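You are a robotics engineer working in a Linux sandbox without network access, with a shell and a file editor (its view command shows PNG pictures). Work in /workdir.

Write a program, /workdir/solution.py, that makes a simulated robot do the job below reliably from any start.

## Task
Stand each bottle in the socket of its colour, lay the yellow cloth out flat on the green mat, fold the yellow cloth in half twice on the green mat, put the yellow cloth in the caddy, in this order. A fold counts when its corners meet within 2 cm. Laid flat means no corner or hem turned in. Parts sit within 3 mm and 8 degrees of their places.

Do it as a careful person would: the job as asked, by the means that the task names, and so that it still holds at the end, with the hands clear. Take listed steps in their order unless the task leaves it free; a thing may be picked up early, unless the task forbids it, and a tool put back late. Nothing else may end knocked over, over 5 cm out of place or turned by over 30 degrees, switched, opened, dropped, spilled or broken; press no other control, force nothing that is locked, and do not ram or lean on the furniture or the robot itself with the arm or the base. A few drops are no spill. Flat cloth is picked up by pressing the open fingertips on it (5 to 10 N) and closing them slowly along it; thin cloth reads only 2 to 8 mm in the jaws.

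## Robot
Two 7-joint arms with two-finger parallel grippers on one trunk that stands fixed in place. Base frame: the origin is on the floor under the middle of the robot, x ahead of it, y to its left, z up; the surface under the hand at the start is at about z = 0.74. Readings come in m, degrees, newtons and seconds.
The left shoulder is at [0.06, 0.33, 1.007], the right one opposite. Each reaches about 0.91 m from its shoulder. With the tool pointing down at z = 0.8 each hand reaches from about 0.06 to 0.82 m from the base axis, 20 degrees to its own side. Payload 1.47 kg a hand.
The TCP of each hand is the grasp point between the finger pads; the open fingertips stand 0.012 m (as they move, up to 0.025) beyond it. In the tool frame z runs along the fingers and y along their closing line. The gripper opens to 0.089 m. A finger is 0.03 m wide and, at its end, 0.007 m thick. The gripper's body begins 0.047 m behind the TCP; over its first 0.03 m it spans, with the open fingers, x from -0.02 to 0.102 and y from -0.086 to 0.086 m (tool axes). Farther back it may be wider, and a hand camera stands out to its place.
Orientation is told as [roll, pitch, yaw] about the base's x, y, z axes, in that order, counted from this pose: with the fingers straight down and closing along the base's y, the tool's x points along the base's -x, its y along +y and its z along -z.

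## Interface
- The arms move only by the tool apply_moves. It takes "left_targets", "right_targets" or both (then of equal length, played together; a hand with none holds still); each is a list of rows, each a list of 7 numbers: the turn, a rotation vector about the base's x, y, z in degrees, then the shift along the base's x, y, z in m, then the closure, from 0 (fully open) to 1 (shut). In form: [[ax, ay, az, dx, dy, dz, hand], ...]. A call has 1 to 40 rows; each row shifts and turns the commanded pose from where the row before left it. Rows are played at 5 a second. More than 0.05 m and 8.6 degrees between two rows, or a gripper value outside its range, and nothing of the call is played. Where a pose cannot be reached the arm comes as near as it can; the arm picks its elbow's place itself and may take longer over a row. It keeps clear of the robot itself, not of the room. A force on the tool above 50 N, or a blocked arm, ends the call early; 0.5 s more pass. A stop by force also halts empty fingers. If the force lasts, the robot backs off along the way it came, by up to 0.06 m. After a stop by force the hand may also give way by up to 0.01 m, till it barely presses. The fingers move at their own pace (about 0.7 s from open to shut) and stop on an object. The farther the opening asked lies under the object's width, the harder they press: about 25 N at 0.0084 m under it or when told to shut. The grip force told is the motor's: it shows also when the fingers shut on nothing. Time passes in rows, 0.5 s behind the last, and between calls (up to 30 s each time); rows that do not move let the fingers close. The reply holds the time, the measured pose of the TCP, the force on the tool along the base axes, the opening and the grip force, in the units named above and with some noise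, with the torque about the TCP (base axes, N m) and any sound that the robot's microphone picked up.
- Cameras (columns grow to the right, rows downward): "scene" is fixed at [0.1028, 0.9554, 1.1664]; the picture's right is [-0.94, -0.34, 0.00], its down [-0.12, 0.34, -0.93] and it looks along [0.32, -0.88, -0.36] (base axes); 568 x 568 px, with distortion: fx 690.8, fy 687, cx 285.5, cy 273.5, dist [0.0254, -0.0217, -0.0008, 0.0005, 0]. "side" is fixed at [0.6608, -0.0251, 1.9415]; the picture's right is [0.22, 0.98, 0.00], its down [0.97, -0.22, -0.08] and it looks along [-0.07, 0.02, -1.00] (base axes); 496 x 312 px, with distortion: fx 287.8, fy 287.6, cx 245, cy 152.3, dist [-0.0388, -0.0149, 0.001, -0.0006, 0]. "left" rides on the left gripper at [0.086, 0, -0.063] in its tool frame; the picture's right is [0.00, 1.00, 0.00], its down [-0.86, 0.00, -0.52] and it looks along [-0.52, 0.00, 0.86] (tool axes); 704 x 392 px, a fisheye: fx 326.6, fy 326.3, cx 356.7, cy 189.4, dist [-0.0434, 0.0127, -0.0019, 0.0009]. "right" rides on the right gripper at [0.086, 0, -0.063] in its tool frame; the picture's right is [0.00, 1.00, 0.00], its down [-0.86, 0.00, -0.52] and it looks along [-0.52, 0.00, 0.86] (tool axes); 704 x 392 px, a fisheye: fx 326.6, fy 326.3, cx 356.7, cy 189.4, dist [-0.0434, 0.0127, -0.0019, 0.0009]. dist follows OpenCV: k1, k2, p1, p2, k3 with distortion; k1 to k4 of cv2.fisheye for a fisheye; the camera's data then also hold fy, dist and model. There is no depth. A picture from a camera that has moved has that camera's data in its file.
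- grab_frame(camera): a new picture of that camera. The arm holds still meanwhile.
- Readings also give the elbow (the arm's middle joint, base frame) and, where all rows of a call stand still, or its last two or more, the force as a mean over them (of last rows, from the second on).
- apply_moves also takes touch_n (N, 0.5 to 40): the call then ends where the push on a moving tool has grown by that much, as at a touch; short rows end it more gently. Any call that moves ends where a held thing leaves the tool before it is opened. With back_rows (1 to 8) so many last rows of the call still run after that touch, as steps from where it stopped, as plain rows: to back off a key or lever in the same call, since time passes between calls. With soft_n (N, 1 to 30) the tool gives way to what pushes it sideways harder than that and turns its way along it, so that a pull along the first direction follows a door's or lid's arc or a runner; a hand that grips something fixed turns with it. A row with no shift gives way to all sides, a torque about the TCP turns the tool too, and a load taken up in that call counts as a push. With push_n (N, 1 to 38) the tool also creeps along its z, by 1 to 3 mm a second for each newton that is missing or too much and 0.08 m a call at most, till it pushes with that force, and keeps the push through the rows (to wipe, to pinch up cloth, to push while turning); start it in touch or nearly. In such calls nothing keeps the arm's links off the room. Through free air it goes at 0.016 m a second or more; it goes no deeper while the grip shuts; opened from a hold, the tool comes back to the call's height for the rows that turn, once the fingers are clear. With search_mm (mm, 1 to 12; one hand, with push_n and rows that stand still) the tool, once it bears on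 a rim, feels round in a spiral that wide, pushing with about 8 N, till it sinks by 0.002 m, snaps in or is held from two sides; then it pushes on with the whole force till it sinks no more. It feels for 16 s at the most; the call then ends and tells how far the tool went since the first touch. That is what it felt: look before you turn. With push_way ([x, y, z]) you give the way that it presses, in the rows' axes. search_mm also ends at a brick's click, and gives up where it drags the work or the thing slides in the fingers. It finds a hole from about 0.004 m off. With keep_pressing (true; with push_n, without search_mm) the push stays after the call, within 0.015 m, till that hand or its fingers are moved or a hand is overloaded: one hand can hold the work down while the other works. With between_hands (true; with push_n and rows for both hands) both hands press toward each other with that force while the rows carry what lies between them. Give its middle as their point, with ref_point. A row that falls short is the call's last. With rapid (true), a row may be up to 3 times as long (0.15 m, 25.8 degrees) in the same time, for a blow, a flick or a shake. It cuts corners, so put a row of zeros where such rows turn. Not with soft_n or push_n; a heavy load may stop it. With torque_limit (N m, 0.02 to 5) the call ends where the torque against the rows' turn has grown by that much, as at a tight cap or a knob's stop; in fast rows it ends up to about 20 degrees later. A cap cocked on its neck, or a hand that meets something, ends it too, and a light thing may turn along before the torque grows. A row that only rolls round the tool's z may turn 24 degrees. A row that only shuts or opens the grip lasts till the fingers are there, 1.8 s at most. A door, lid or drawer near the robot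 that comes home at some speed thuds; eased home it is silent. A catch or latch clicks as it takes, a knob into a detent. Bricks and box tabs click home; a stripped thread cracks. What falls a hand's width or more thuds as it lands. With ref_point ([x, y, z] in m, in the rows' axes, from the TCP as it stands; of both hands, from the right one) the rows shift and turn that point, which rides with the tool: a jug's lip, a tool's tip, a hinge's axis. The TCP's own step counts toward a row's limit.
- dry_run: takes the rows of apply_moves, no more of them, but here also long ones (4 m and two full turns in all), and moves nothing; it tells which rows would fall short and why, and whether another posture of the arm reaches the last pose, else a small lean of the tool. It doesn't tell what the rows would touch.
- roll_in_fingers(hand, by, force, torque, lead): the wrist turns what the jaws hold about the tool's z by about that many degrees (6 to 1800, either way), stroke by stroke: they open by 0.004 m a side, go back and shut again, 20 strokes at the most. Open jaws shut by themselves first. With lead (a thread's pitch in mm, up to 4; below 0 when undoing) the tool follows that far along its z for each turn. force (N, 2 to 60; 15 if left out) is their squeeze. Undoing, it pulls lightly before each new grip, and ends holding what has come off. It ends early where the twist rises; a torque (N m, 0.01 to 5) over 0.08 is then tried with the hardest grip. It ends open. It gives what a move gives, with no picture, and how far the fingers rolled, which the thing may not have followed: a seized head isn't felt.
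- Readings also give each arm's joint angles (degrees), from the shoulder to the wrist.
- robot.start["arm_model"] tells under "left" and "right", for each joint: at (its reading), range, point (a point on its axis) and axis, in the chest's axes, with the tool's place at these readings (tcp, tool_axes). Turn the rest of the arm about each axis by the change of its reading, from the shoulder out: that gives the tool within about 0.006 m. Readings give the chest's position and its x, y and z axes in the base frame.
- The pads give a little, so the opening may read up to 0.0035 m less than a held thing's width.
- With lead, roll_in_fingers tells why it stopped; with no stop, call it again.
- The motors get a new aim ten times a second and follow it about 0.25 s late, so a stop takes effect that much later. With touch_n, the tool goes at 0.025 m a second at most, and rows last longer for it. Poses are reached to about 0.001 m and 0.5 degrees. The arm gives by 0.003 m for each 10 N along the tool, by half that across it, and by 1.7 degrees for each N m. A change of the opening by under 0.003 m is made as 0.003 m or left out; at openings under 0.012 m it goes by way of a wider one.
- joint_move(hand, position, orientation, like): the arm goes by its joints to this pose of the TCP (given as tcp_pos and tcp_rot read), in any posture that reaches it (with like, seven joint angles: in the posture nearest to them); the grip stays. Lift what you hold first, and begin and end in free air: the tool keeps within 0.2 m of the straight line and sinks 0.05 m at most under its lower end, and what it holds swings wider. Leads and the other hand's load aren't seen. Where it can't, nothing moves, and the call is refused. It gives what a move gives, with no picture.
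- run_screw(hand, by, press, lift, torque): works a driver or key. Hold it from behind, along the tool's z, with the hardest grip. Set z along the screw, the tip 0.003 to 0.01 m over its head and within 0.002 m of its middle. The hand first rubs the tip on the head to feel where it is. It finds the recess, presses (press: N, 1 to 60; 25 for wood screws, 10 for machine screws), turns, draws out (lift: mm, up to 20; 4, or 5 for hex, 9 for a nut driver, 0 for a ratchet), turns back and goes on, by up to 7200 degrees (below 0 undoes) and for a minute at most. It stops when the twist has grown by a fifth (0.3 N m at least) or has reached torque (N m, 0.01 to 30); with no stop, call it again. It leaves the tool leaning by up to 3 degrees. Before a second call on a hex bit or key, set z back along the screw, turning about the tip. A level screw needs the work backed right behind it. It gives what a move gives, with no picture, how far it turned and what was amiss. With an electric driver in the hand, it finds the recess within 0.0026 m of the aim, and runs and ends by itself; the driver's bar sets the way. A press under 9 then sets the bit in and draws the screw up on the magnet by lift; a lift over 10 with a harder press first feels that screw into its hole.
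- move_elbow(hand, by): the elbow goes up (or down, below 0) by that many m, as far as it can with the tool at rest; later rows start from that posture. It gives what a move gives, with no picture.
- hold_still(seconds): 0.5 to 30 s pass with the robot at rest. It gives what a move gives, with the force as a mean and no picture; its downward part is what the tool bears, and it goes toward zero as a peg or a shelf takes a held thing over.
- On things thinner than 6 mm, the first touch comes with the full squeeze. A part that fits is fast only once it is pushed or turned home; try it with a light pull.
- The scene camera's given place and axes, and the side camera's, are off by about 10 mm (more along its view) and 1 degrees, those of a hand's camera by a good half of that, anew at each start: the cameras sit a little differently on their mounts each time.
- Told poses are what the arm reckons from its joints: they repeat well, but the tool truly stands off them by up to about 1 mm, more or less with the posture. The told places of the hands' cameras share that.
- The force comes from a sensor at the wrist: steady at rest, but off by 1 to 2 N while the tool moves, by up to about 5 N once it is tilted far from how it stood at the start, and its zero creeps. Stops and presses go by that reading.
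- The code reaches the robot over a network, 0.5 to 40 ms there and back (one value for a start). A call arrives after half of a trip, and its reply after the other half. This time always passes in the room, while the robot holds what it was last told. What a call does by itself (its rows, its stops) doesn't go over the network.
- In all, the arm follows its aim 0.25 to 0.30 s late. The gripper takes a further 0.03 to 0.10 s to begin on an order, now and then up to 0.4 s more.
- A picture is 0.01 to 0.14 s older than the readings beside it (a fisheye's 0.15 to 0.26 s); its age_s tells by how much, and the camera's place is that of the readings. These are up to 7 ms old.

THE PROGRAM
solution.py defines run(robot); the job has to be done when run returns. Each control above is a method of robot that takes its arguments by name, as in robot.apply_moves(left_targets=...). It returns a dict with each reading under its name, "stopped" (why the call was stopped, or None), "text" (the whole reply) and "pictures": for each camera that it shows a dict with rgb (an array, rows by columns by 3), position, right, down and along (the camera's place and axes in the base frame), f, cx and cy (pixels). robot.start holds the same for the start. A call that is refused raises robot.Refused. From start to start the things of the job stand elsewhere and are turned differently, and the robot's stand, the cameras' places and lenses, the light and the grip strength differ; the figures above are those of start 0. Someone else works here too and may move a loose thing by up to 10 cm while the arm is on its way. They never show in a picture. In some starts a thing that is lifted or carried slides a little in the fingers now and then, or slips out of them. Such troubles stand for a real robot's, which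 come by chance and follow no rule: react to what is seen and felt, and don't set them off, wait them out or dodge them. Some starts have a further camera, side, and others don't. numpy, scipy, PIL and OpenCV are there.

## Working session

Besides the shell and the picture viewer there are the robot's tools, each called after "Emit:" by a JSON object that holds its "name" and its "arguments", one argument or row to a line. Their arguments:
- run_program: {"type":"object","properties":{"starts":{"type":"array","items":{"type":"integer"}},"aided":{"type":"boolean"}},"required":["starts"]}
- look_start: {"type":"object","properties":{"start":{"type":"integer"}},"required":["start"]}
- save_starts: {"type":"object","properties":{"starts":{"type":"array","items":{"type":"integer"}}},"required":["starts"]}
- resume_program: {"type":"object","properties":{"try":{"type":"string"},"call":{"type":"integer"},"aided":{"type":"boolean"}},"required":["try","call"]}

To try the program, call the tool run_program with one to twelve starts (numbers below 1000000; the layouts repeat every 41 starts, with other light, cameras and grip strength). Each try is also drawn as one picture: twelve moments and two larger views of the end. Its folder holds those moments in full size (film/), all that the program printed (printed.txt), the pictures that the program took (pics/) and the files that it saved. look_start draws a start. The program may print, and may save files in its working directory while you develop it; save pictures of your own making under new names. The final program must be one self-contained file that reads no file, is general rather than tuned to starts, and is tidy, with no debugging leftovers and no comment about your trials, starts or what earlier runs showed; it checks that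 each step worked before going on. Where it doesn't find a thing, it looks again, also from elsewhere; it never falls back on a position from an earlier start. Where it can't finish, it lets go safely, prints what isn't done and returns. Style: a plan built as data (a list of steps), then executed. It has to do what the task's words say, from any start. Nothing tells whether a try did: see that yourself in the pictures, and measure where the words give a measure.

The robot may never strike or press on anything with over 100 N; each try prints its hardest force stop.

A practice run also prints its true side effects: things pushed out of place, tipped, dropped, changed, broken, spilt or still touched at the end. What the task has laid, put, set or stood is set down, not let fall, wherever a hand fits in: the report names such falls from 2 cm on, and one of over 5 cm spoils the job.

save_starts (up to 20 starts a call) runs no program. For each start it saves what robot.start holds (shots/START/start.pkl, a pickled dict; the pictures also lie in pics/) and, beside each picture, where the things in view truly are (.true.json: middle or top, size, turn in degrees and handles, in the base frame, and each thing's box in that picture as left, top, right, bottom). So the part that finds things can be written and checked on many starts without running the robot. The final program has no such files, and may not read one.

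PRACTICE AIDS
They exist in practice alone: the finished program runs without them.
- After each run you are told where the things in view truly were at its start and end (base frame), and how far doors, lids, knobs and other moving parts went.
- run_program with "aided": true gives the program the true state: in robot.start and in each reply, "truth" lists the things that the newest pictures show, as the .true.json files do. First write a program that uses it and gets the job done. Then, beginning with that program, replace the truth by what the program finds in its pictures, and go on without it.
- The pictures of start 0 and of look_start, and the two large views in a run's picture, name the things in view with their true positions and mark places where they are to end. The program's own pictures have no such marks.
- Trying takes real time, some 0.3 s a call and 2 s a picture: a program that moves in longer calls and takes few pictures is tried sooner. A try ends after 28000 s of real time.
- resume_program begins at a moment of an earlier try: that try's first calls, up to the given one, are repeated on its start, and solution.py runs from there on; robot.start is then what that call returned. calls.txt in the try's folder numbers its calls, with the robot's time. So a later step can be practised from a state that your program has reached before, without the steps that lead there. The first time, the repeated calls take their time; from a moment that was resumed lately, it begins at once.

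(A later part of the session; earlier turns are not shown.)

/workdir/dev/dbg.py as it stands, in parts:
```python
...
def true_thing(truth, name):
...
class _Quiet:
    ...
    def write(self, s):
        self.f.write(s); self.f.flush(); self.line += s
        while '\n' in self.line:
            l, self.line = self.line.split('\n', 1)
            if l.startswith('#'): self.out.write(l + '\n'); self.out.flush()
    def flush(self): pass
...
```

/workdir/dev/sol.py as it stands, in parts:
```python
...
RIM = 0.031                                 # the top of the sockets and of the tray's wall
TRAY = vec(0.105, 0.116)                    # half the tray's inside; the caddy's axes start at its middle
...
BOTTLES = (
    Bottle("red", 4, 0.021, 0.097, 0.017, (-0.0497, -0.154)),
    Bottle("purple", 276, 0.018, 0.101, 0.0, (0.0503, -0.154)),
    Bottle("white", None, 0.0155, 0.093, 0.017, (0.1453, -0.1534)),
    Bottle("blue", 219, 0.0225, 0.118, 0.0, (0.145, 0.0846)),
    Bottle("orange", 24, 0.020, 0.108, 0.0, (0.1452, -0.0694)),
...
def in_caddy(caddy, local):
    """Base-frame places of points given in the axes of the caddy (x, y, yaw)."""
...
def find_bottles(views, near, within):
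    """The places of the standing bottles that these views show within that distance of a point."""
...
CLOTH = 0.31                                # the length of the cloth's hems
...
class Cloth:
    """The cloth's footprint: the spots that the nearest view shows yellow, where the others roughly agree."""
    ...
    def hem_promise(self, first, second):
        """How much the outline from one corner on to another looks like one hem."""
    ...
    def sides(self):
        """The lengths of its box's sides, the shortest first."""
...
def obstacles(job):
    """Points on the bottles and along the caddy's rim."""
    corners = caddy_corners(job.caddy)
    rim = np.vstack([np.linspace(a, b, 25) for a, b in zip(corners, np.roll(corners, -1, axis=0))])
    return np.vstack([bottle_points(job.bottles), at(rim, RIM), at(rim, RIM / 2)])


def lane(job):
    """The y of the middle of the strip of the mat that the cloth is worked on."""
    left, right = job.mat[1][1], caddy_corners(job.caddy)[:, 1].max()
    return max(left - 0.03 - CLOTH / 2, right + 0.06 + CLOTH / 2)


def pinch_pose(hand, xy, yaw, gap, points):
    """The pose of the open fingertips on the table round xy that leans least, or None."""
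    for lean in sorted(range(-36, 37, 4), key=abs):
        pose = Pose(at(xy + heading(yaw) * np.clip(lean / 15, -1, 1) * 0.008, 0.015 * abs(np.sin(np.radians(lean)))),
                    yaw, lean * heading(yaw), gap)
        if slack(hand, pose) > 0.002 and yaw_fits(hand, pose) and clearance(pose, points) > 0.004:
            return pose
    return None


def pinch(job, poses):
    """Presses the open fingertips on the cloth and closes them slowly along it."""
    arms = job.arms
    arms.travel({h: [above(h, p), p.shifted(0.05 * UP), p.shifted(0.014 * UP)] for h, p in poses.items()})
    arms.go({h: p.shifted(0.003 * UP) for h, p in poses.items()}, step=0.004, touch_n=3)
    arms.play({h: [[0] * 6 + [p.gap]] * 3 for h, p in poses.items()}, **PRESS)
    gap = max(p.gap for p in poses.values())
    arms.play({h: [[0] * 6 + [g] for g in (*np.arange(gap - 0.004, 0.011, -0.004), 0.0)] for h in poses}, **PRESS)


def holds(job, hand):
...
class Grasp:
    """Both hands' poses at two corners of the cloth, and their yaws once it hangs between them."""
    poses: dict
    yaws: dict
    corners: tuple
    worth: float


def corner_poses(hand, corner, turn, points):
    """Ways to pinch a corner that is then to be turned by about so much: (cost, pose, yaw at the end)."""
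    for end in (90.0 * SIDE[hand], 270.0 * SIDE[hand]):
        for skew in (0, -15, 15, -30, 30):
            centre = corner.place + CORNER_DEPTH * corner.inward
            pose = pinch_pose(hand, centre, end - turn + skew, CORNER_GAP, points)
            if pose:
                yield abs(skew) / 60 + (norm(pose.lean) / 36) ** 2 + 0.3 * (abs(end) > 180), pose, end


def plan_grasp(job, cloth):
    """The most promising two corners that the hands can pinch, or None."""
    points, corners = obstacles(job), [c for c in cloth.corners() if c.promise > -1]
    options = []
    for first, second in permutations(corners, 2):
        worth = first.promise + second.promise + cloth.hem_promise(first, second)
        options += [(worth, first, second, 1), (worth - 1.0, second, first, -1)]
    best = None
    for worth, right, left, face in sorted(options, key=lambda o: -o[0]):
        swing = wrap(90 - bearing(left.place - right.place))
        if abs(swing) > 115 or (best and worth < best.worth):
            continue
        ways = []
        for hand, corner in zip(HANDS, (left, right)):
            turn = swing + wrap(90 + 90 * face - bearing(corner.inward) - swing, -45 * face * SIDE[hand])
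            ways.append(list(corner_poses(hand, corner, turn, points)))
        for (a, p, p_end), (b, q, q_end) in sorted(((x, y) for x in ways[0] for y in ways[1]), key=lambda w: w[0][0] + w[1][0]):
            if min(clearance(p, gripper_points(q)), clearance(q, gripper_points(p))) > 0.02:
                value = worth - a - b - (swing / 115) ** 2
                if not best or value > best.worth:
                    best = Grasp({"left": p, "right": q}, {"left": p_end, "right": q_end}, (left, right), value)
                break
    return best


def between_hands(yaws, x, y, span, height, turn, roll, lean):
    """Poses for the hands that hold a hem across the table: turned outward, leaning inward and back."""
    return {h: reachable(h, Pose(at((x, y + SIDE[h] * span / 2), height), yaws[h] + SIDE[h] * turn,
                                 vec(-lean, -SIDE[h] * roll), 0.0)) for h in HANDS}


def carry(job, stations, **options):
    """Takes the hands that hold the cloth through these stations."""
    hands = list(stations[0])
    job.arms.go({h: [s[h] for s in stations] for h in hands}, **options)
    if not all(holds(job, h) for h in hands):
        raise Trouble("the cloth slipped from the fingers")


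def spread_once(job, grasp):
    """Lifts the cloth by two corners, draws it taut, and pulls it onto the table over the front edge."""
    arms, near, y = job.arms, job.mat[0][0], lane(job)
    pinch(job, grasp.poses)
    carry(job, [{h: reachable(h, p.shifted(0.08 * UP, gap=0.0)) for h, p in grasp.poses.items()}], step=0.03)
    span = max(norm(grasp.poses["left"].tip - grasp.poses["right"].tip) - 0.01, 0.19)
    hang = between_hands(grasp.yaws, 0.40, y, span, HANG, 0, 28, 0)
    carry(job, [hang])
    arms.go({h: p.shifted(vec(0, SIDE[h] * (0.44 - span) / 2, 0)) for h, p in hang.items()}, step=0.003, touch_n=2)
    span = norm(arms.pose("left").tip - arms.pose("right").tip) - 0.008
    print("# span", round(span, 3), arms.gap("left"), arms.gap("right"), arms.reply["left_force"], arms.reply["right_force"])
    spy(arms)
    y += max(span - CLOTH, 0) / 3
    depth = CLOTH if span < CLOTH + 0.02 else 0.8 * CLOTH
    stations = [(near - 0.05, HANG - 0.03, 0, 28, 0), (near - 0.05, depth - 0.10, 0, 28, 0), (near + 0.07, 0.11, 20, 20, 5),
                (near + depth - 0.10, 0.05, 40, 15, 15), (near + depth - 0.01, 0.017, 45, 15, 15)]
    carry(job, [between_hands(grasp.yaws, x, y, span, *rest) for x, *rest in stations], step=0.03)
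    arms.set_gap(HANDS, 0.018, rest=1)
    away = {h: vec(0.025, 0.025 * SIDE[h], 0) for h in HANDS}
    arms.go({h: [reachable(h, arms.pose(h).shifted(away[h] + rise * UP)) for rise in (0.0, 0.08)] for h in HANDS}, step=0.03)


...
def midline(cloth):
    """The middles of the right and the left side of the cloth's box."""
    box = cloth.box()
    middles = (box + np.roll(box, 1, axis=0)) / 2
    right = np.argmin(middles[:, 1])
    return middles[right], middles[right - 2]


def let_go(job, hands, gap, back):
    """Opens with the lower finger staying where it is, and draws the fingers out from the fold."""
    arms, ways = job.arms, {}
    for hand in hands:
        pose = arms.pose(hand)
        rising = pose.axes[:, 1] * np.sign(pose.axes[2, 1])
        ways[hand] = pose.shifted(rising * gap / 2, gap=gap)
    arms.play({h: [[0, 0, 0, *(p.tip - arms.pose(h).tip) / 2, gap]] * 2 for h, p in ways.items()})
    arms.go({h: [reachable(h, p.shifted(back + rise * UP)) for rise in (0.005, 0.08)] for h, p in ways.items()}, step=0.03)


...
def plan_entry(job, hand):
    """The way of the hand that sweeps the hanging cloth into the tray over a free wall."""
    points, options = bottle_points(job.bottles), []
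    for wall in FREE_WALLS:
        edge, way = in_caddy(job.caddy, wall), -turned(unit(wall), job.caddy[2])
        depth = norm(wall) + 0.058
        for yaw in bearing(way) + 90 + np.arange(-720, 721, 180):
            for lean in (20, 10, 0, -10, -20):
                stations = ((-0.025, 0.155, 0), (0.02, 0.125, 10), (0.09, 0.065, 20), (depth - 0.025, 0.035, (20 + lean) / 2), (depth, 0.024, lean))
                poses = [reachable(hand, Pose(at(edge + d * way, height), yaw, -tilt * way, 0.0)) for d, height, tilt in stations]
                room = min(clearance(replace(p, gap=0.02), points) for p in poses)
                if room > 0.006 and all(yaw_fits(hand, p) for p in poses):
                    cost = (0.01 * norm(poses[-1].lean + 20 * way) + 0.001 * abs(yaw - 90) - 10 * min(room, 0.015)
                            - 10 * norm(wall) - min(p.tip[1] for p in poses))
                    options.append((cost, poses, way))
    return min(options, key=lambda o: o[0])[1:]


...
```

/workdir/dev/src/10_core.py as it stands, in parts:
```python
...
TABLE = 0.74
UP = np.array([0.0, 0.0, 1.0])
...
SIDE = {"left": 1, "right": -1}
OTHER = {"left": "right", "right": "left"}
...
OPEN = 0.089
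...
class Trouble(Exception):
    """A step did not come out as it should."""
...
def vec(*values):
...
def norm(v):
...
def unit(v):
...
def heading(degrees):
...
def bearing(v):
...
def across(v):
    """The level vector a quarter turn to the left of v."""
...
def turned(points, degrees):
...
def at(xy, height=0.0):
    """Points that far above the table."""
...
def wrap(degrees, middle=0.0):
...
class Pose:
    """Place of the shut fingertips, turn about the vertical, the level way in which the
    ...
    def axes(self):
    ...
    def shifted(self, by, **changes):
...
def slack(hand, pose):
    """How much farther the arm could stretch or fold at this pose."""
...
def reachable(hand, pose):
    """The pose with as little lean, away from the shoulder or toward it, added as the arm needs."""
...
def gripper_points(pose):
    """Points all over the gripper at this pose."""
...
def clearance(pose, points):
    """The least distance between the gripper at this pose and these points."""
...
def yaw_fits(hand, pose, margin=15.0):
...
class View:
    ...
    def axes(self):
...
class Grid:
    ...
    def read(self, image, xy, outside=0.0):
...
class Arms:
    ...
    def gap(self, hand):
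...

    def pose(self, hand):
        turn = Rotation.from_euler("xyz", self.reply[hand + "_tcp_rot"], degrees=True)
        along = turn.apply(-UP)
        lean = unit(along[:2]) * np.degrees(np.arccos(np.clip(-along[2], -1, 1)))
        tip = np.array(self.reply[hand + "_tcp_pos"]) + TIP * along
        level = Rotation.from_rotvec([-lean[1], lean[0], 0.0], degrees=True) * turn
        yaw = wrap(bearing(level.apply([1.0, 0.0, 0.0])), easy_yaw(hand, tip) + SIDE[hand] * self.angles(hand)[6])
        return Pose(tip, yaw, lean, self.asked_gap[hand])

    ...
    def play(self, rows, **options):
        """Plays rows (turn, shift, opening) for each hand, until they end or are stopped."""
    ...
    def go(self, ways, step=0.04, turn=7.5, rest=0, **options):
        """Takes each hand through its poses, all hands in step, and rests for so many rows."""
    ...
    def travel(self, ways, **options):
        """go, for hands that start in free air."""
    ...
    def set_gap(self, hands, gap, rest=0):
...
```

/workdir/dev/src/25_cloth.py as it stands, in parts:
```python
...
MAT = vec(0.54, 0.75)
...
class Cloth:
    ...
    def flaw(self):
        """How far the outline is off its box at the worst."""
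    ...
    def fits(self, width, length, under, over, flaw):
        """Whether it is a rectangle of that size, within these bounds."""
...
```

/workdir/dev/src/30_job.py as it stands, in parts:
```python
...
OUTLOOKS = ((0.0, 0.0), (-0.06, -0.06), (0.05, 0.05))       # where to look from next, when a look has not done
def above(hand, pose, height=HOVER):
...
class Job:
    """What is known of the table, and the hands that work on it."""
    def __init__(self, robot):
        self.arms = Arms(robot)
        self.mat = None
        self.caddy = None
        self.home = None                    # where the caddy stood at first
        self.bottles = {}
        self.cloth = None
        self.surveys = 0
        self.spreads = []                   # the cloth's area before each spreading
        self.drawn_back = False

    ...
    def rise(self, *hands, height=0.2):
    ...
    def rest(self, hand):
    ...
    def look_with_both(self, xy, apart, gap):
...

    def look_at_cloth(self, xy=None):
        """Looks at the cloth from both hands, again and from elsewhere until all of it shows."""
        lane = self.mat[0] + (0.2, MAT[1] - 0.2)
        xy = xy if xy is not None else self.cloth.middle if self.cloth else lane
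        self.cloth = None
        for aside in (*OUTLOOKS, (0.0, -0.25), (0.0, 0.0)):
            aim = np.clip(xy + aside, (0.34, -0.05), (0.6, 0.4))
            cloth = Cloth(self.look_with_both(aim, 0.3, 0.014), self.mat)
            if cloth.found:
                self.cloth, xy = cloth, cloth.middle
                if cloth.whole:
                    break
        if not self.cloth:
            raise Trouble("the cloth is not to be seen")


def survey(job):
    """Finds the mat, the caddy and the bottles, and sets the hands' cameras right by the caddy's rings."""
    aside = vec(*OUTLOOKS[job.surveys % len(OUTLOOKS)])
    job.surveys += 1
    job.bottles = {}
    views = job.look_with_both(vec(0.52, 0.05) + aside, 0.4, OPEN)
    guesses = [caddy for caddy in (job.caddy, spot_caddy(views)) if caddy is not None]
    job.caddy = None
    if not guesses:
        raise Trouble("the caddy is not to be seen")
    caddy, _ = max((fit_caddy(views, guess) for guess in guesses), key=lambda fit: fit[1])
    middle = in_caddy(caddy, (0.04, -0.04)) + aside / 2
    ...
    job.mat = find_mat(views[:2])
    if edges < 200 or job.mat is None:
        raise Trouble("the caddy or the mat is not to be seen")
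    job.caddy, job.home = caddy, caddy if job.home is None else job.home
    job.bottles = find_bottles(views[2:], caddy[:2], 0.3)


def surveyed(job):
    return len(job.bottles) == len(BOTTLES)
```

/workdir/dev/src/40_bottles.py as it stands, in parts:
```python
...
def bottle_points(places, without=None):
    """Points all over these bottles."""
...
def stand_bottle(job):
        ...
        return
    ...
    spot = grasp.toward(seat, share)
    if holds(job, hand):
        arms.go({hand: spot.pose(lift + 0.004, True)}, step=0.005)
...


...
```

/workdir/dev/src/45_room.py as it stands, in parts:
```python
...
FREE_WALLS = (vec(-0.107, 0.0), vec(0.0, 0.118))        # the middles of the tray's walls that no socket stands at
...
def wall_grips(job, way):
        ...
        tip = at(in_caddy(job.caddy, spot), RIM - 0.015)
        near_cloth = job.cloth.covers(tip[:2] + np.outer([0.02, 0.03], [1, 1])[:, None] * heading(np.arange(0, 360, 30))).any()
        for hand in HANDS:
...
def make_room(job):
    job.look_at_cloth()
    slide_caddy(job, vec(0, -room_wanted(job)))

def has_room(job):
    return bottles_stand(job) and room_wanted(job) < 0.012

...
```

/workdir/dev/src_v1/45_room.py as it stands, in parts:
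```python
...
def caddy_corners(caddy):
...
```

```bash
cd /workdir/dev; python3 - <<'E'
p='/workdir/dev/src/30_job.py'; s=open(p).read()
s=s.replace('''        self.cloth = None
        self.surveys = 0
''','''        self.cloth = None
        self.aim = None                     # where the cloth is to be looked for
        self.surveys = 0
''')
a=s.index('    def look_at_cloth'); b=s.index('def survey')
s=s[:a]+'''    def look_at_cloth(self):
        """Looks at the cloth from both hands, again and from elsewhere until all of it shows."""
        xy, self.cloth = self.mat[0] + (0.2, MAT[1] - 0.2) if self.aim is None else self.aim, None
        for aside in (*OUTLOOKS, (0.0, -0.25), (0.0, 0.0)):
            cloth = Cloth(self.look_with_both(np.clip(xy + aside, (0.34, -0.05), (0.6, 0.4)), 0.3, 0.014), self.mat)
            if cloth.found:
                self.cloth = cloth
                self.aim = xy = cloth.middle
                if cloth.whole:
                    break
        if not self.cloth:
            raise Trouble("the cloth is not to be seen")


'''+s[b:]
s=s.replace('''    if edges < 200 or job.mat is None:
''','''    if edges < 600 or job.mat is None:
        job.arms.mount = {hand: np.zeros(6) for hand in HANDS}
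''')
s=s.replace('''    job.bottles = find_bottles(views[2:], caddy[:2], 0.3)


def surveyed(job):
    return len(job.bottles) == len(BOTTLES)
''','''    job.bottles = find_bottles(views[2:], caddy[:2], 0.3)
    if len(job.bottles) < len(BOTTLES):
        raise Trouble("a bottle is not to be seen")
''')
open(p,'w').write(s)
p='/workdir/dev/src/10_core.py'; s=open(p).read()
s=s.replace('''    def pose(self, hand):
        turn =''','''    def holds(self, hand):
        return self.asked_gap[hand] == 0 and self.gap(hand) > 0.0005

    def pose(self, hand):
        turn =''')
open(p,'w').write(s)
p='/workdir/dev/src/40_bottles.py'; s=open(p).read()
s=s.replace("if holds(job, hand):","if arms.holds(hand):")
open(p,'w').write(s)
p='/workdir/dev/src/45_room.py'; s=open(p).read()
s=s.replace("tip[:2] + np.outer([0.02, 0.03], [1, 1])[:, None] * heading","tip[:2] + 0.025 * heading")
s=s.replace("    job.look_at_cloth()\n","")
s=s.replace("return bottles_stand(job) and room_wanted","return bottles_stand(job) and room_wanted")
open(p,'w').write(s)
E
cat > src/50_spread.py <<'E'


# ---------------------------------------------------------------- handling the cloth

CORNER_GAP, CORNER_DEPTH = 0.045, 0.016
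HANG = 0.35                                 # fingertips that high hold a hem with the cloth clear of the table


def obstacles(job):
    """Points on the bottles and along the caddy's rim."""
    corners = caddy_corners(job.caddy)
    rim = np.vstack([np.linspace(a, b, 25) for a, b in zip(corners, np.roll(corners, -1, axis=0))])
    return np.vstack([bottle_points(job.bottles), at(rim, RIM), at(rim, RIM / 2)])


def lane(job):
    """The y of the middle of the strip of the mat that the cloth is worked on."""
    left, right = job.mat[1][1], caddy_corners(job.caddy)[:, 1].max()
    return max(left - 0.03 - CLOTH / 2, right + 0.06 + CLOTH / 2)


def pinch_pose(hand, xy, yaw, gap, points):
    """The pose of the open fingertips on the table round xy that leans least, or None."""
    for lean in sorted(range(-36, 37, 4), key=abs):
        pose = Pose(at(xy + heading(yaw) * np.clip(lean / 15, -1, 1) * 0.008, 0.015 * abs(np.sin(np.radians(lean)))),
                    yaw, lean * heading(yaw), gap)
        if slack(hand, pose) > 0.002 and yaw_fits(hand, pose) and clearance(pose, points) > 0.004:
            return pose
    return None


def press(job, poses, force):
    """Sets the fingertips on the cloth with that force."""
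    arms = job.arms
    if None in poses.values():
        raise Trouble("the hands can't get at the cloth")
    arms.travel({h: [above(h, p), p.shifted(0.05 * UP), p.shifted(0.014 * UP)] for h, p in poses.items()})
    arms.go({h: p.shifted(0.003 * UP) for h, p in poses.items()}, step=0.004, touch_n=3)
    arms.play({h: [[0] * 6 + [p.gap]] * 3 for h, p in poses.items()}, push_n=force, push_way=[0, 0, -1])


def pinch(job, poses):
    """Presses the open fingertips on the cloth and closes them slowly along it."""
    press(job, poses, 7.5)
    gaps = (*np.arange(max(p.gap for p in poses.values()) - 0.004, 0.011, -0.004), 0.0)
    job.arms.play({h: [[0] * 6 + [gap] for gap in gaps] for h in poses}, push_n=7.5, push_way=[0, 0, -1])
    if not all(job.arms.holds(h) for h in poses):
        raise Trouble("the fingers missed the cloth")


def carry(job, stations, **options):
    """Takes the hands that hold the cloth through these stations."""
    hands = list(stations[0])
    job.arms.go({h: [reachable(h, replace(s[h], gap=0.0)) for s in stations] for h in hands}, **options)
    if job.arms.lost or not all(job.arms.holds(h) for h in hands):
        raise Trouble("the cloth slipped from the fingers")


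def drape(job, hand):
    """Lifts the cloth clear with one hand and lays it down lengthwise in the lane."""
    pose, near, y = job.arms.pose(hand), job.mat[0][0], lane(job) - 0.08 * (hand == "right")
    stations = ((pose.tip, 0.3), ((near + 0.06, y), 0.47), ((near + 0.09, y), 0.34), ((near + 0.3, y + 0.02), 0.025))
    job.aim = vec(near + 0.17, y)
    carry(job, [{hand: Pose(at(xy, max(height, (pose.tip[2] - TABLE) * (xy is pose.tip))), pose.yaw)} for xy, height in stations], step=0.03)
    job.arms.set_gap([hand], 0.03, rest=1)


# ---------------------------------------------------------------- spreading the cloth

@dataclass
class Grasp:
    """Both hands' poses at two corners of the cloth, and their yaws once it hangs between them."""
    poses: dict
    yaws: dict
    corners: tuple
    worth: float


def corner_poses(hand, corner, turn, points):
    """Ways to pinch a corner that is then to be turned by about so much: (cost, pose, yaw at the end)."""
    for end in (90.0 * SIDE[hand], 270.0 * SIDE[hand]):
        for skew in (0, -15, 15, -30, 30):
            centre = corner.place + CORNER_DEPTH * corner.inward
            pose = pinch_pose(hand, centre, end - turn + skew, CORNER_GAP, points)
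            if pose:
                yield abs(skew) / 60 + (norm(pose.lean) / 36) ** 2 + 0.3 * (abs(end) > 180), pose, end


def plan_grasp(job, cloth):
    """The most promising two corners that the hands can pinch, or None."""
    points, corners = obstacles(job), [c for c in cloth.corners() if c.promise > -1]
    options = []
    for first, second in permutations(corners, 2):
        worth = first.promise + second.promise + cloth.hem_promise(first, second)
        options += [(worth, first, second, 1), (worth - 1.0, second, first, -1)]
    best = None
    for worth, right, left, face in sorted(options, key=lambda o: -o[0]):
        swing = wrap(90 - bearing(left.place - right.place))
        if abs(swing) > 115 or (best and worth < best.worth):
            continue
        ways = []
        for hand, corner in zip(HANDS, (left, right)):
            turn = swing + wrap(90 + 90 * face - bearing(corner.inward) - swing, -45 * face * SIDE[hand])
            ways.append(list(corner_poses(hand, corner, turn, points)))
        for (a, p, p_end), (b, q, q_end) in sorted(((x, y) for x in ways[0] for y in ways[1]), key=lambda w: w[0][0] + w[1][0]):
            if min(clearance(p, gripper_points(q)), clearance(q, gripper_points(p))) > 0.02:
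                value = worth - a - b - (swing / 115) ** 2
                if not best or value > best.worth:
                    best = Grasp({"left": p, "right": q}, {"left": p_end, "right": q_end}, (left, right), value)
                break
    return best


def between_hands(yaws, x, y, span, height, turn=0, roll=0, lean=0):
    """Poses for the hands that hold a hem across the table: turned outward, leaning inward and back."""
    return {h: reachable(h, Pose(at((x, y + SIDE[h] * span / 2), height), yaws[h] + SIDE[h] * turn,
                                 vec(-lean, -SIDE[h] * roll), 0.0)) for h in HANDS}


def spread(job, grasp):
    """Lifts the cloth by two corners, draws it taut, and pulls it onto the table over the front edge."""
    arms, near, y = job.arms, job.mat[0][0], lane(job)
    pinch(job, grasp.poses)
    carry(job, [{h: p.shifted(0.08 * UP) for h, p in grasp.poses.items()}], step=0.03)
    span = max(norm(grasp.poses["left"].tip - grasp.poses["right"].tip) - 0.01, 0.19)
    carry(job, [between_hands(grasp.yaws, 0.40, y, span, HANG, roll=28)])
    carry(job, [between_hands(grasp.yaws, 0.40, y, 0.44, HANG, roll=28)], step=0.003, touch_n=2)
    span = norm(arms.pose("left").tip - arms.pose("right").tip) - 0.008
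    y += max(span - CLOTH, 0) / 3
    depth = CLOTH + 0.035 if span < CLOTH + 0.02 else 0.8 * CLOTH
    job.aim = vec(near + depth - CLOTH / 2, y)
    stations = [(-0.05, HANG - 0.03, 0, 28, 0), (-0.05, min(depth, CLOTH) - 0.10, 0, 28, 0), (0.07, 0.11, 20, 20, 5),
                (depth - 0.10, 0.05, 40, 15, 15), (depth - 0.01, 0.017, 45, 15, 15)]
    carry(job, [between_hands(grasp.yaws, near + x, y, span, *rest) for x, *rest in stations], step=0.03)
    arms.set_gap(HANDS, 0.022, rest=1)
    arms.go({h: reachable(h, arms.pose(h).shifted(vec(0.012, 0.012 * SIDE[h], 0.06))) for h in HANDS}, step=0.02)


def shake_out(job):
    """Lifts the cloth by one spot near its rim and lays it down anew."""
    cloth, points = job.cloth, obstacles(job)
    corners = sorted(cloth.corners(), key=lambda c: -c.promise)
    turn = len(job.spreads) % max(len(corners), 1)
    spots = [(c.place + CORNER_DEPTH * c.inward, bearing(c.inward)) for c in corners[turn:] + corners[:turn]]
    spots += [(cloth.middle, bearing_) for bearing_ in (0, 45, 90, 135)]
    poses = ((hand, pinch_pose(hand, xy, wrap(way + 90 + flip, 180 * SIDE[hand]), CORNER_GAP, points))
             for xy, way in spots for hand in HANDS for flip in (0, 180))
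    hand, pose = next(((h, p) for h, p in poses if p), ("left", None))
    job.rest(OTHER[hand])
    pinch(job, {hand: pose})
    drape(job, hand)


def draw_back(job, length):
    """Presses on the two near corners and draws the cloth toward the robot, so that the far ones trail out flat."""
    cloth, box = job.cloth, job.cloth.box()
    left, right = sorted(box[np.argsort(box[:, 0])[:2]], key=lambda corner: -corner[1])
    way = across(unit(left - right))
    poses = {h: reachable(h, Pose(at(corner + 0.035 * unit(cloth.middle - corner)), bearing(way * -1) + 90 * SIDE[h], gap=0.0))
             for h, corner in zip(HANDS, (left, right))}
    press(job, poses, 3)
    job.arms.play({h: [[0, 0, 0, *(way * length / 8), 0, 0]] * 8 for h in HANDS}, push_n=3, push_way=[0, 0, -1])


def flatten(job):
    """Does what brings the cloth nearer to lying flat."""
    cloth = job.cloth
    room = min(cloth.box()[:, 0].min() - job.mat[0][0] - 0.006, 0.045)
    if cloth.fits(CLOTH, CLOTH, 0.025, 0.02, 0.035) and room > 0.015:
        draw_back(job, room)
        return
    job.spreads.append(cloth.area)
    stuck = len(job.spreads) > 1 and abs(job.spreads[-1] - job.spreads[-2]) < 0.04 * CLOTH ** 2 < 0.8 * CLOTH ** 2 - cloth.area
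    grasp = None if stuck else plan_grasp(job, cloth)
    if grasp:
        spread(job, grasp)
    else:
        job.spreads.append(0.0)
        shake_out(job)


def on_mat(job):
    box = job.cloth.box()
    return ((box > job.mat[0] - 0.008) & (box < job.mat[1] + 0.008)).all()


def lies_flat(job):
    return on_mat(job) and job.cloth.fits(CLOTH, CLOTH, 0.010, 0.014, min(0.008 + 0.001 * len(job.spreads), 0.013))
E
cat > src/60_fold.py <<'E'


# ---------------------------------------------------------------- folding the cloth

# The way of the fingertips that pulls two hanging halves onto the mat together: distance, height, lean.
LAY = ((0.0, 0.175, 10), (0.055, 0.145, 15), (0.13, 0.08, 25), (0.185, 0.035, 35), (0.225, 0.016, 40))


def midline(cloth):
    """The middles of the right and the left side of the cloth's box."""
    box = cloth.box()
    middles = (box + np.roll(box, 1, axis=0)) / 2
    right = np.argmin(middles[:, 1])
    return middles[right], middles[right - 2]


def leave_fold(job, hands, gap, back):
    """Opens with the lower finger staying where it is, and draws the fingers out from the fold."""
    arms, ways = job.arms, {}
    for hand in hands:
        pose = arms.pose(hand)
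        rising = pose.axes[:, 1] * np.sign(pose.axes[2, 1])
        ways[hand] = pose.shifted(rising * gap / 2, gap=gap)
    arms.play({h: [[0, 0, 0, *(p.tip - arms.pose(h).tip) / 2, gap]] * 2 for h, p in ways.items()})
    arms.go({h: [reachable(h, p.shifted(back + rise * UP)) for rise in (0.005, 0.08)] for h, p in ways.items()}, step=0.03)


def fold_first(job):
    """Lifts the cloth by both ends of its midline and pulls the two halves onto the mat together."""
    arms, near, points = job.arms, job.mat[0][0], obstacles(job)
    right, left = midline(job.cloth)
    way = unit(left - right)
    pinch(job, {"left": pinch_pose("left", left - 0.025 * way, bearing(way), 0.05, points),
                "right": pinch_pose("right", right + 0.025 * way, bearing(way) - 180, 0.05, points)})
    span = norm(arms.pose("left").tip[:2] - arms.pose("right").tip[:2]) - 0.002
    yaws = {h: 90.0 * SIDE[h] for h in HANDS}
    carry(job, [between_hands(yaws, *(left + right) / 2, span, LAY[0][1])], step=0.025)
    job.aim = vec(near + 0.15, lane(job))
    carry(job, [between_hands(yaws, near + x, lane(job), span, height, lean=lean) for x, height, lean in LAY], step=0.025)
    leave_fold(job, HANDS, 0.024, vec(0.035, 0, 0))


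def fold_second(job):
    """Lifts the strip by its middle and pulls its halves onto the mat together."""
    right, left = midline(job.cloth)
    job.rest("right")
    pose = pinch_pose("left", (left + right) / 2, bearing(left - right) + 90, 0.055, obstacles(job))
    pinch(job, {"left": pose})
    carry(job, [{"left": pose.shifted(LAY[0][1] * UP)}], step=0.02)
    start = vec(job.mat[0][0] + 0.125, job.mat[1][1] - 0.04 - LAY[-1][0])
    job.aim = start + (0, 0.15)
    carry(job, [{"left": Pose(at(start + (0, y), height), 180.0, vec(0, -lean))} for y, height, lean in LAY], step=0.02)
    leave_fold(job, ["left"], 0.03, vec(0, 0.035, 0))


def folded_once(job):
    return on_mat(job) and job.cloth.fits(CLOTH / 2, CLOTH, 0.012, np.array([0.012, 0.012, 0.018, 0.018]), 0.012)


def folded_twice(job):
    return on_mat(job) and job.cloth.fits(CLOTH / 2, CLOTH / 2, 0.012, 0.016, 0.014)


# ---------------------------------------------------------------- into the caddy

def scoop(job):
    """Slides the lower finger under the last fold, shuts the upper one on it and lifts."""
    arms, hand, box = job.arms, "left", job.cloth.box()
    middles = (box + np.roll(box, 1, axis=0)) / 2
    k = np.argmax(middles[:, 1])
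    out = unit(across(box[k - 1] - box[k]))
    hold = Pose(vec(0, 0, 0), bearing(out) + 90, -40 * out)
    rising = hold.axes[:, 1] * np.sign(hold.axes[2, 1])

    def lower_finger(beyond, height, gap):
        return replace(hold, tip=at(middles[k] + beyond * out, height) + rising * gap / 2, gap=gap)

    job.rest("right")
    arms.travel({hand: [above(hand, lower_finger(0.025, 0, 0.035)), lower_finger(0.025, 0.03, 0.035), lower_finger(0.018, 0.007, 0.035)]})
    arms.go({hand: lower_finger(-0.018, 0.005, 0.035)}, step=0.008)
    arms.go({hand: replace(lower_finger(-0.024, 0.009, 0.004), gap=0.0)}, step=0.004)
    carry(job, [{hand: replace(hold, tip=at(middles[k] - back * out, height), lean=-lean * out)}
                for back, height, lean in ((0.05, 0.06, 25), (0.10, 0.19, 0))], step=0.02)


def plan_entry(job, hand):
    """The way of the hand that sweeps the hanging cloth into the tray over a free wall."""
    points, options = bottle_points(job.bottles), []
    for wall in FREE_WALLS:
        edge, way = in_caddy(job.caddy, wall), -turned(unit(wall), job.caddy[2])
        depth = norm(wall) + 0.058
        for yaw in bearing(way) + 90 + np.arange(-720, 721, 180):
            for lean in (20, 10, 0, -10, -20):
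                stations = ((-0.025, 0.155, 0), (0.02, 0.125, 10), (0.09, 0.065, 20), (depth - 0.025, 0.035, (20 + lean) / 2), (depth, 0.024, lean))
                poses = [reachable(hand, Pose(at(edge + d * way, height), yaw, -tilt * way, 0.0)) for d, height, tilt in stations]
                room = min(clearance(replace(p, gap=0.02), points) for p in poses)
                if room > 0.006 and all(yaw_fits(hand, p) for p in poses):
                    cost = (0.01 * norm(poses[-1].lean + 20 * way) + 0.001 * abs(yaw - 180) - 10 * min(room, 0.015)
                            - 10 * norm(wall) - min(p.tip[1] for p in poses))
                    options.append((cost, poses))
    if not options:
        raise Trouble("the hand can't get into the tray")
    return min(options, key=lambda o: o[0])[1]


def stow(job):
    arms, hand = job.arms, "left"
    poses = plan_entry(job, hand)
    scoop(job)
    job.aim = job.caddy[:2]
    carry(job, [{hand: p} for p in (above(hand, arms.pose(hand), 0.30), above(hand, poses[0], 0.30), poses[0])], step=0.03)
    carry(job, [{hand: p} for p in poses[1:]], step=0.015)
    arms.set_gap([hand], 0.02, rest=1)
    arms.go({hand: [replace(above(hand, poses[-1], h), gap=0.02) for h in (0.06, 0.2)]}, step=0.015)


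def stowed(job):
    inside = abs(turned(job.cloth.outline - job.caddy[:2], -job.caddy[2])) < TRAY + 0.004
    return bottles_stand(job) and job.cloth.whole and inside.all()
E
cat > src/70_plan.py <<'E'


# ---------------------------------------------------------------- the plan

@dataclass(frozen=True)
class Step:
    name: str
    do: Callable                            # one try at it
    done: Callable                          # whether it has worked, by what was last seen
    tries: int


PLAN = (
    Step("stand each bottle in its socket", stand_bottle, bottles_stand, 20),
    Step("make room for the cloth", make_room, has_room, 5),
    Step("lay the cloth out flat", flatten, lies_flat, 20),
    Step("fold the cloth in half", fold_first, folded_once, 6),
    Step("fold the cloth in half again", fold_second, folded_twice, 5),
    Step("put the caddy back in its place", put_caddy_back, caddy_is_back, 5),
    Step("put the cloth in the caddy", stow, stowed, 4),
)


def let_go_safely(job, failures):
    """Sets down what the hands hold and takes them up."""
    arms = job.arms
    last = next((h for h in HANDS if arms.holds(h)), "left")
    for hand in (OTHER[last], last):
        pose = arms.pose(hand)
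        with suppress(*failures):
            if hand == last and arms.holds(hand):
                if arms.gap(hand) > 0.018:
                    arms.go({hand: replace(pose, tip=at(pose.tip, RIM))}, step=0.005, touch_n=4)
                elif pose.tip[2] > TABLE + 0.04:
                    job.rest(OTHER[hand])
                    drape(job, hand)
        with suppress(*failures):
            if arms.asked_gap[hand] == 0:
                arms.set_gap([hand], min(arms.gap(hand) + 0.02, OPEN), rest=1)
            job.rise(hand)


def look_over(job, failures):
    """Looks for what is not known, and at the cloth once the bottles stand. Tells whether all was found."""
    for _ in range(4):
        try:
            if len(job.bottles) < len(BOTTLES):
                survey(job)
            if bottles_stand(job):
                job.look_at_cloth()
            return True
        except failures as trouble:
            print(f"Looking again: {trouble}")
            let_go_safely(job, failures)
    return False


def next_step(job, index):
    """Goes on past the steps that have worked, or back to one whose result is gone."""
    if not bottles_stand(job):
        return 0
    while index < len(PLAN) and PLAN[index].done(job):
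        index += 1
    while 0 < index < len(PLAN) and not PLAN[index - 1].done(job):
        index -= 1
    return index


def run(robot):
    job, failures = Job(robot), (Trouble, robot.Refused)
    index, tries = 0, Counter()
    while look_over(job, failures):
        index = next_step(job, index)
        if index == len(PLAN) or tries[index] == PLAN[index].tries:
            break
        tries[index] += 1
        try:
            PLAN[index].do(job)
        except failures as trouble:
            print(f"Trouble at '{PLAN[index].name}': {trouble}")
            let_go_safely(job, failures)
    for step in PLAN[index:]:
        print(f"Not done: {step.name}")
E
cat > rep.py <<'E'
# ---- reports for development
import os as _os
START=int(_os.getcwd().split('start')[-1]); VAR=START//41
NAMES={'blue':'bike wash bottle','green':'wet lube bottle','orange':'chain cleaner bottle','white':'dry lube bottle','purple':'frame polish bottle','red':'tyre sealant bottle'}
_lac=Job.look_at_cloth; LAST=['start']
def _rep(job):
    n0=getattr(job.arms,'count',0)
    _lac(job); c=job.cloth; t=true_thing(job.arms.truth,'yellow cloth')
    o='# look %d%s %s A%.2f'%(job.arms.count,'+'*((job.arms.count-n0)//2-1),LAST[0],c.area/CLOTH**2)
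    if c.area>0.9*CLOTH**2 or LAST[0][:4] in('fold','stow','put_'): o+=' box %s f%d'%(' '.join('%d'%round(x*1000) for x in c.sides()),round(c.flaw()*1000))
    if t:
        k=np.array(t['own_corners']); P=[(i,j) for i in range(4) for j in range(i)]
        d=np.sort([norm(k[i]-k[j]) for i,j in P]); e=np.sort([norm((k[i]-k[j])[:2]) for i,j in P]); I=lambda v:' '.join('%d'%round(x*1000) for x in v)
        o+=' |%.2f z %s'%(t['lies_open'],I(k[:,2]-0.74))
        if LAST[0]=='fold_first': o+=' d %s'%I(d[:2])
        elif LAST[0] in('fold_second','stow','put_caddy_back'): o+=' d %s xy %s'%(I(d[-1:]),I(e[-1:]))
        elif t['lies_open']>0.9: o+=' d %s'%I(d[[0,1,4,5]])
    print(o+' t%d'%job.arms.reply['time_s'])
Job.look_at_cloth=_rep
def _named(f):
    def g(job,*a):
        LAST[0]=f.__name__; print('==',f.__name__,'call?',job.arms.reply['time_s'])
        try: return f(job,*a)
        except Trouble as e: print('# TROUBLE',f.__name__,e,'t%d'%job.arms.reply['time_s']); raise
    g.__name__=f.__name__; return g
_spread=spread
def spread(job,g):
    LAST[0]='spread'; t=true_thing(job.arms.truth,'yellow cloth')
    if t:
        k=np.array(t['own_corners'])[:,:2]; LAST[0]+='(%s)'%','.join('%d'%np.argmin(norm(k-c.place))+('' if norm(k-c.place).min()<0.012 else '?') for c in g.corners)
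    _spread(job,g)
draw_back=_named(draw_back); shake_out=_named(shake_out)
_survey=survey
def survey(job):
    try: _survey(job)
    except Trouble as e: print('# TROUBLE survey',e,[b.name for b in job.bottles]); raise
def replan(): 
    global PLAN
    PLAN=tuple(replace(s,do=_named(globals()[s.do.__name__]),done=globals()[s.done.__name__]) for s in PLAN)
_run=run
def run(robot):
    replan(); _run(robot); print('# real %.0f'%(_time.time()-_T0))
E
sed -i "s/if l.startswith('#'): self.out.write/if l.startswith(('#', 'Not done')): self.out.write/" dbg.py
cat > u7.py <<'E'
# cloth only: the bottles stay where they are
def bottles_stand(job): return len(job.bottles)==6
PLAN=PLAN[:5]
E
./mk.sh dev/rep.py dev/u7.py; cd ..; python3 -c "
import runpy; g=runpy.run_path('solution.py')" 2>&1 | tail -3; rm -f log.txt; python3 -m pyflakes dev/sol.py 2>&1 | head
```

```text
  File "solution.py", line 1583, in <module>
    START=int(_os.getcwd().split('start')[-1]); VAR=START//41
ValueError: invalid literal for int() with base 10: '/workdir'
python3.13: No module named pyflakes
```

```bash
cd /workdir; ls; ls dev dev/src; wc -l dev/src/*; cat dev/mk.sh
```

```text
dev
pics
runs
shots
solution.py
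start0
dev:
a1.py
a2.py
a3.py
a4.py
a5.py
a6.py
a7.py
a8.py
a9.py
b1.py
b2.py
b3.py
b4.py
b5.py
b6.py
b7.py
b8.py
b9.py
base.py
c1.py
c2.py
c3.py
c4.py
dbg.py
geo.py
kin.py
last.sh
m1.png
m2.png
mk.sh
mont.py
off.py
rep.py
sc.py
sol.py
src
src_v1
summ.py
t1.py
t10.py
t11.py
t12.py
t13.py
t14.py
t15.py
t16.py
t17.py
t18.py
t19.py
t2.py
t20.py
t21.py
t22.py
t23.py
t24.py
t3.py
t4.py
t5.py
t6.py
t7.py
t8.py
t9.py
top.py
u1.py
u2.py
u3.py
u4.py
u5.py
u6.py
u7.py

dev/src:
10_core.py
20_caddy.py
25_cloth.py
30_job.py
40_bottles.py
45_room.py
50_spread.py
60_fold.py
70_plan.py
  441 dev/src/10_core.py
  223 dev/src/20_caddy.py
  146 dev/src/25_cloth.py
   95 dev/src/30_job.py
  135 dev/src/40_bottles.py
   77 dev/src/45_room.py
  188 dev/src/50_spread.py
  119 dev/src/60_fold.py
   83 dev/src/70_plan.py
 1507 total
#!/bin/bash
# mk.sh [extra files]: build dev/sol.py from the parts; with extras also solution.py = parts + extras
cd /workdir; cat dev/src/*.py > dev/sol.py
if [ $# -gt 0 ]; then cat dev/sol.py dev/dbg.py "$@" > solution.py; fi
```

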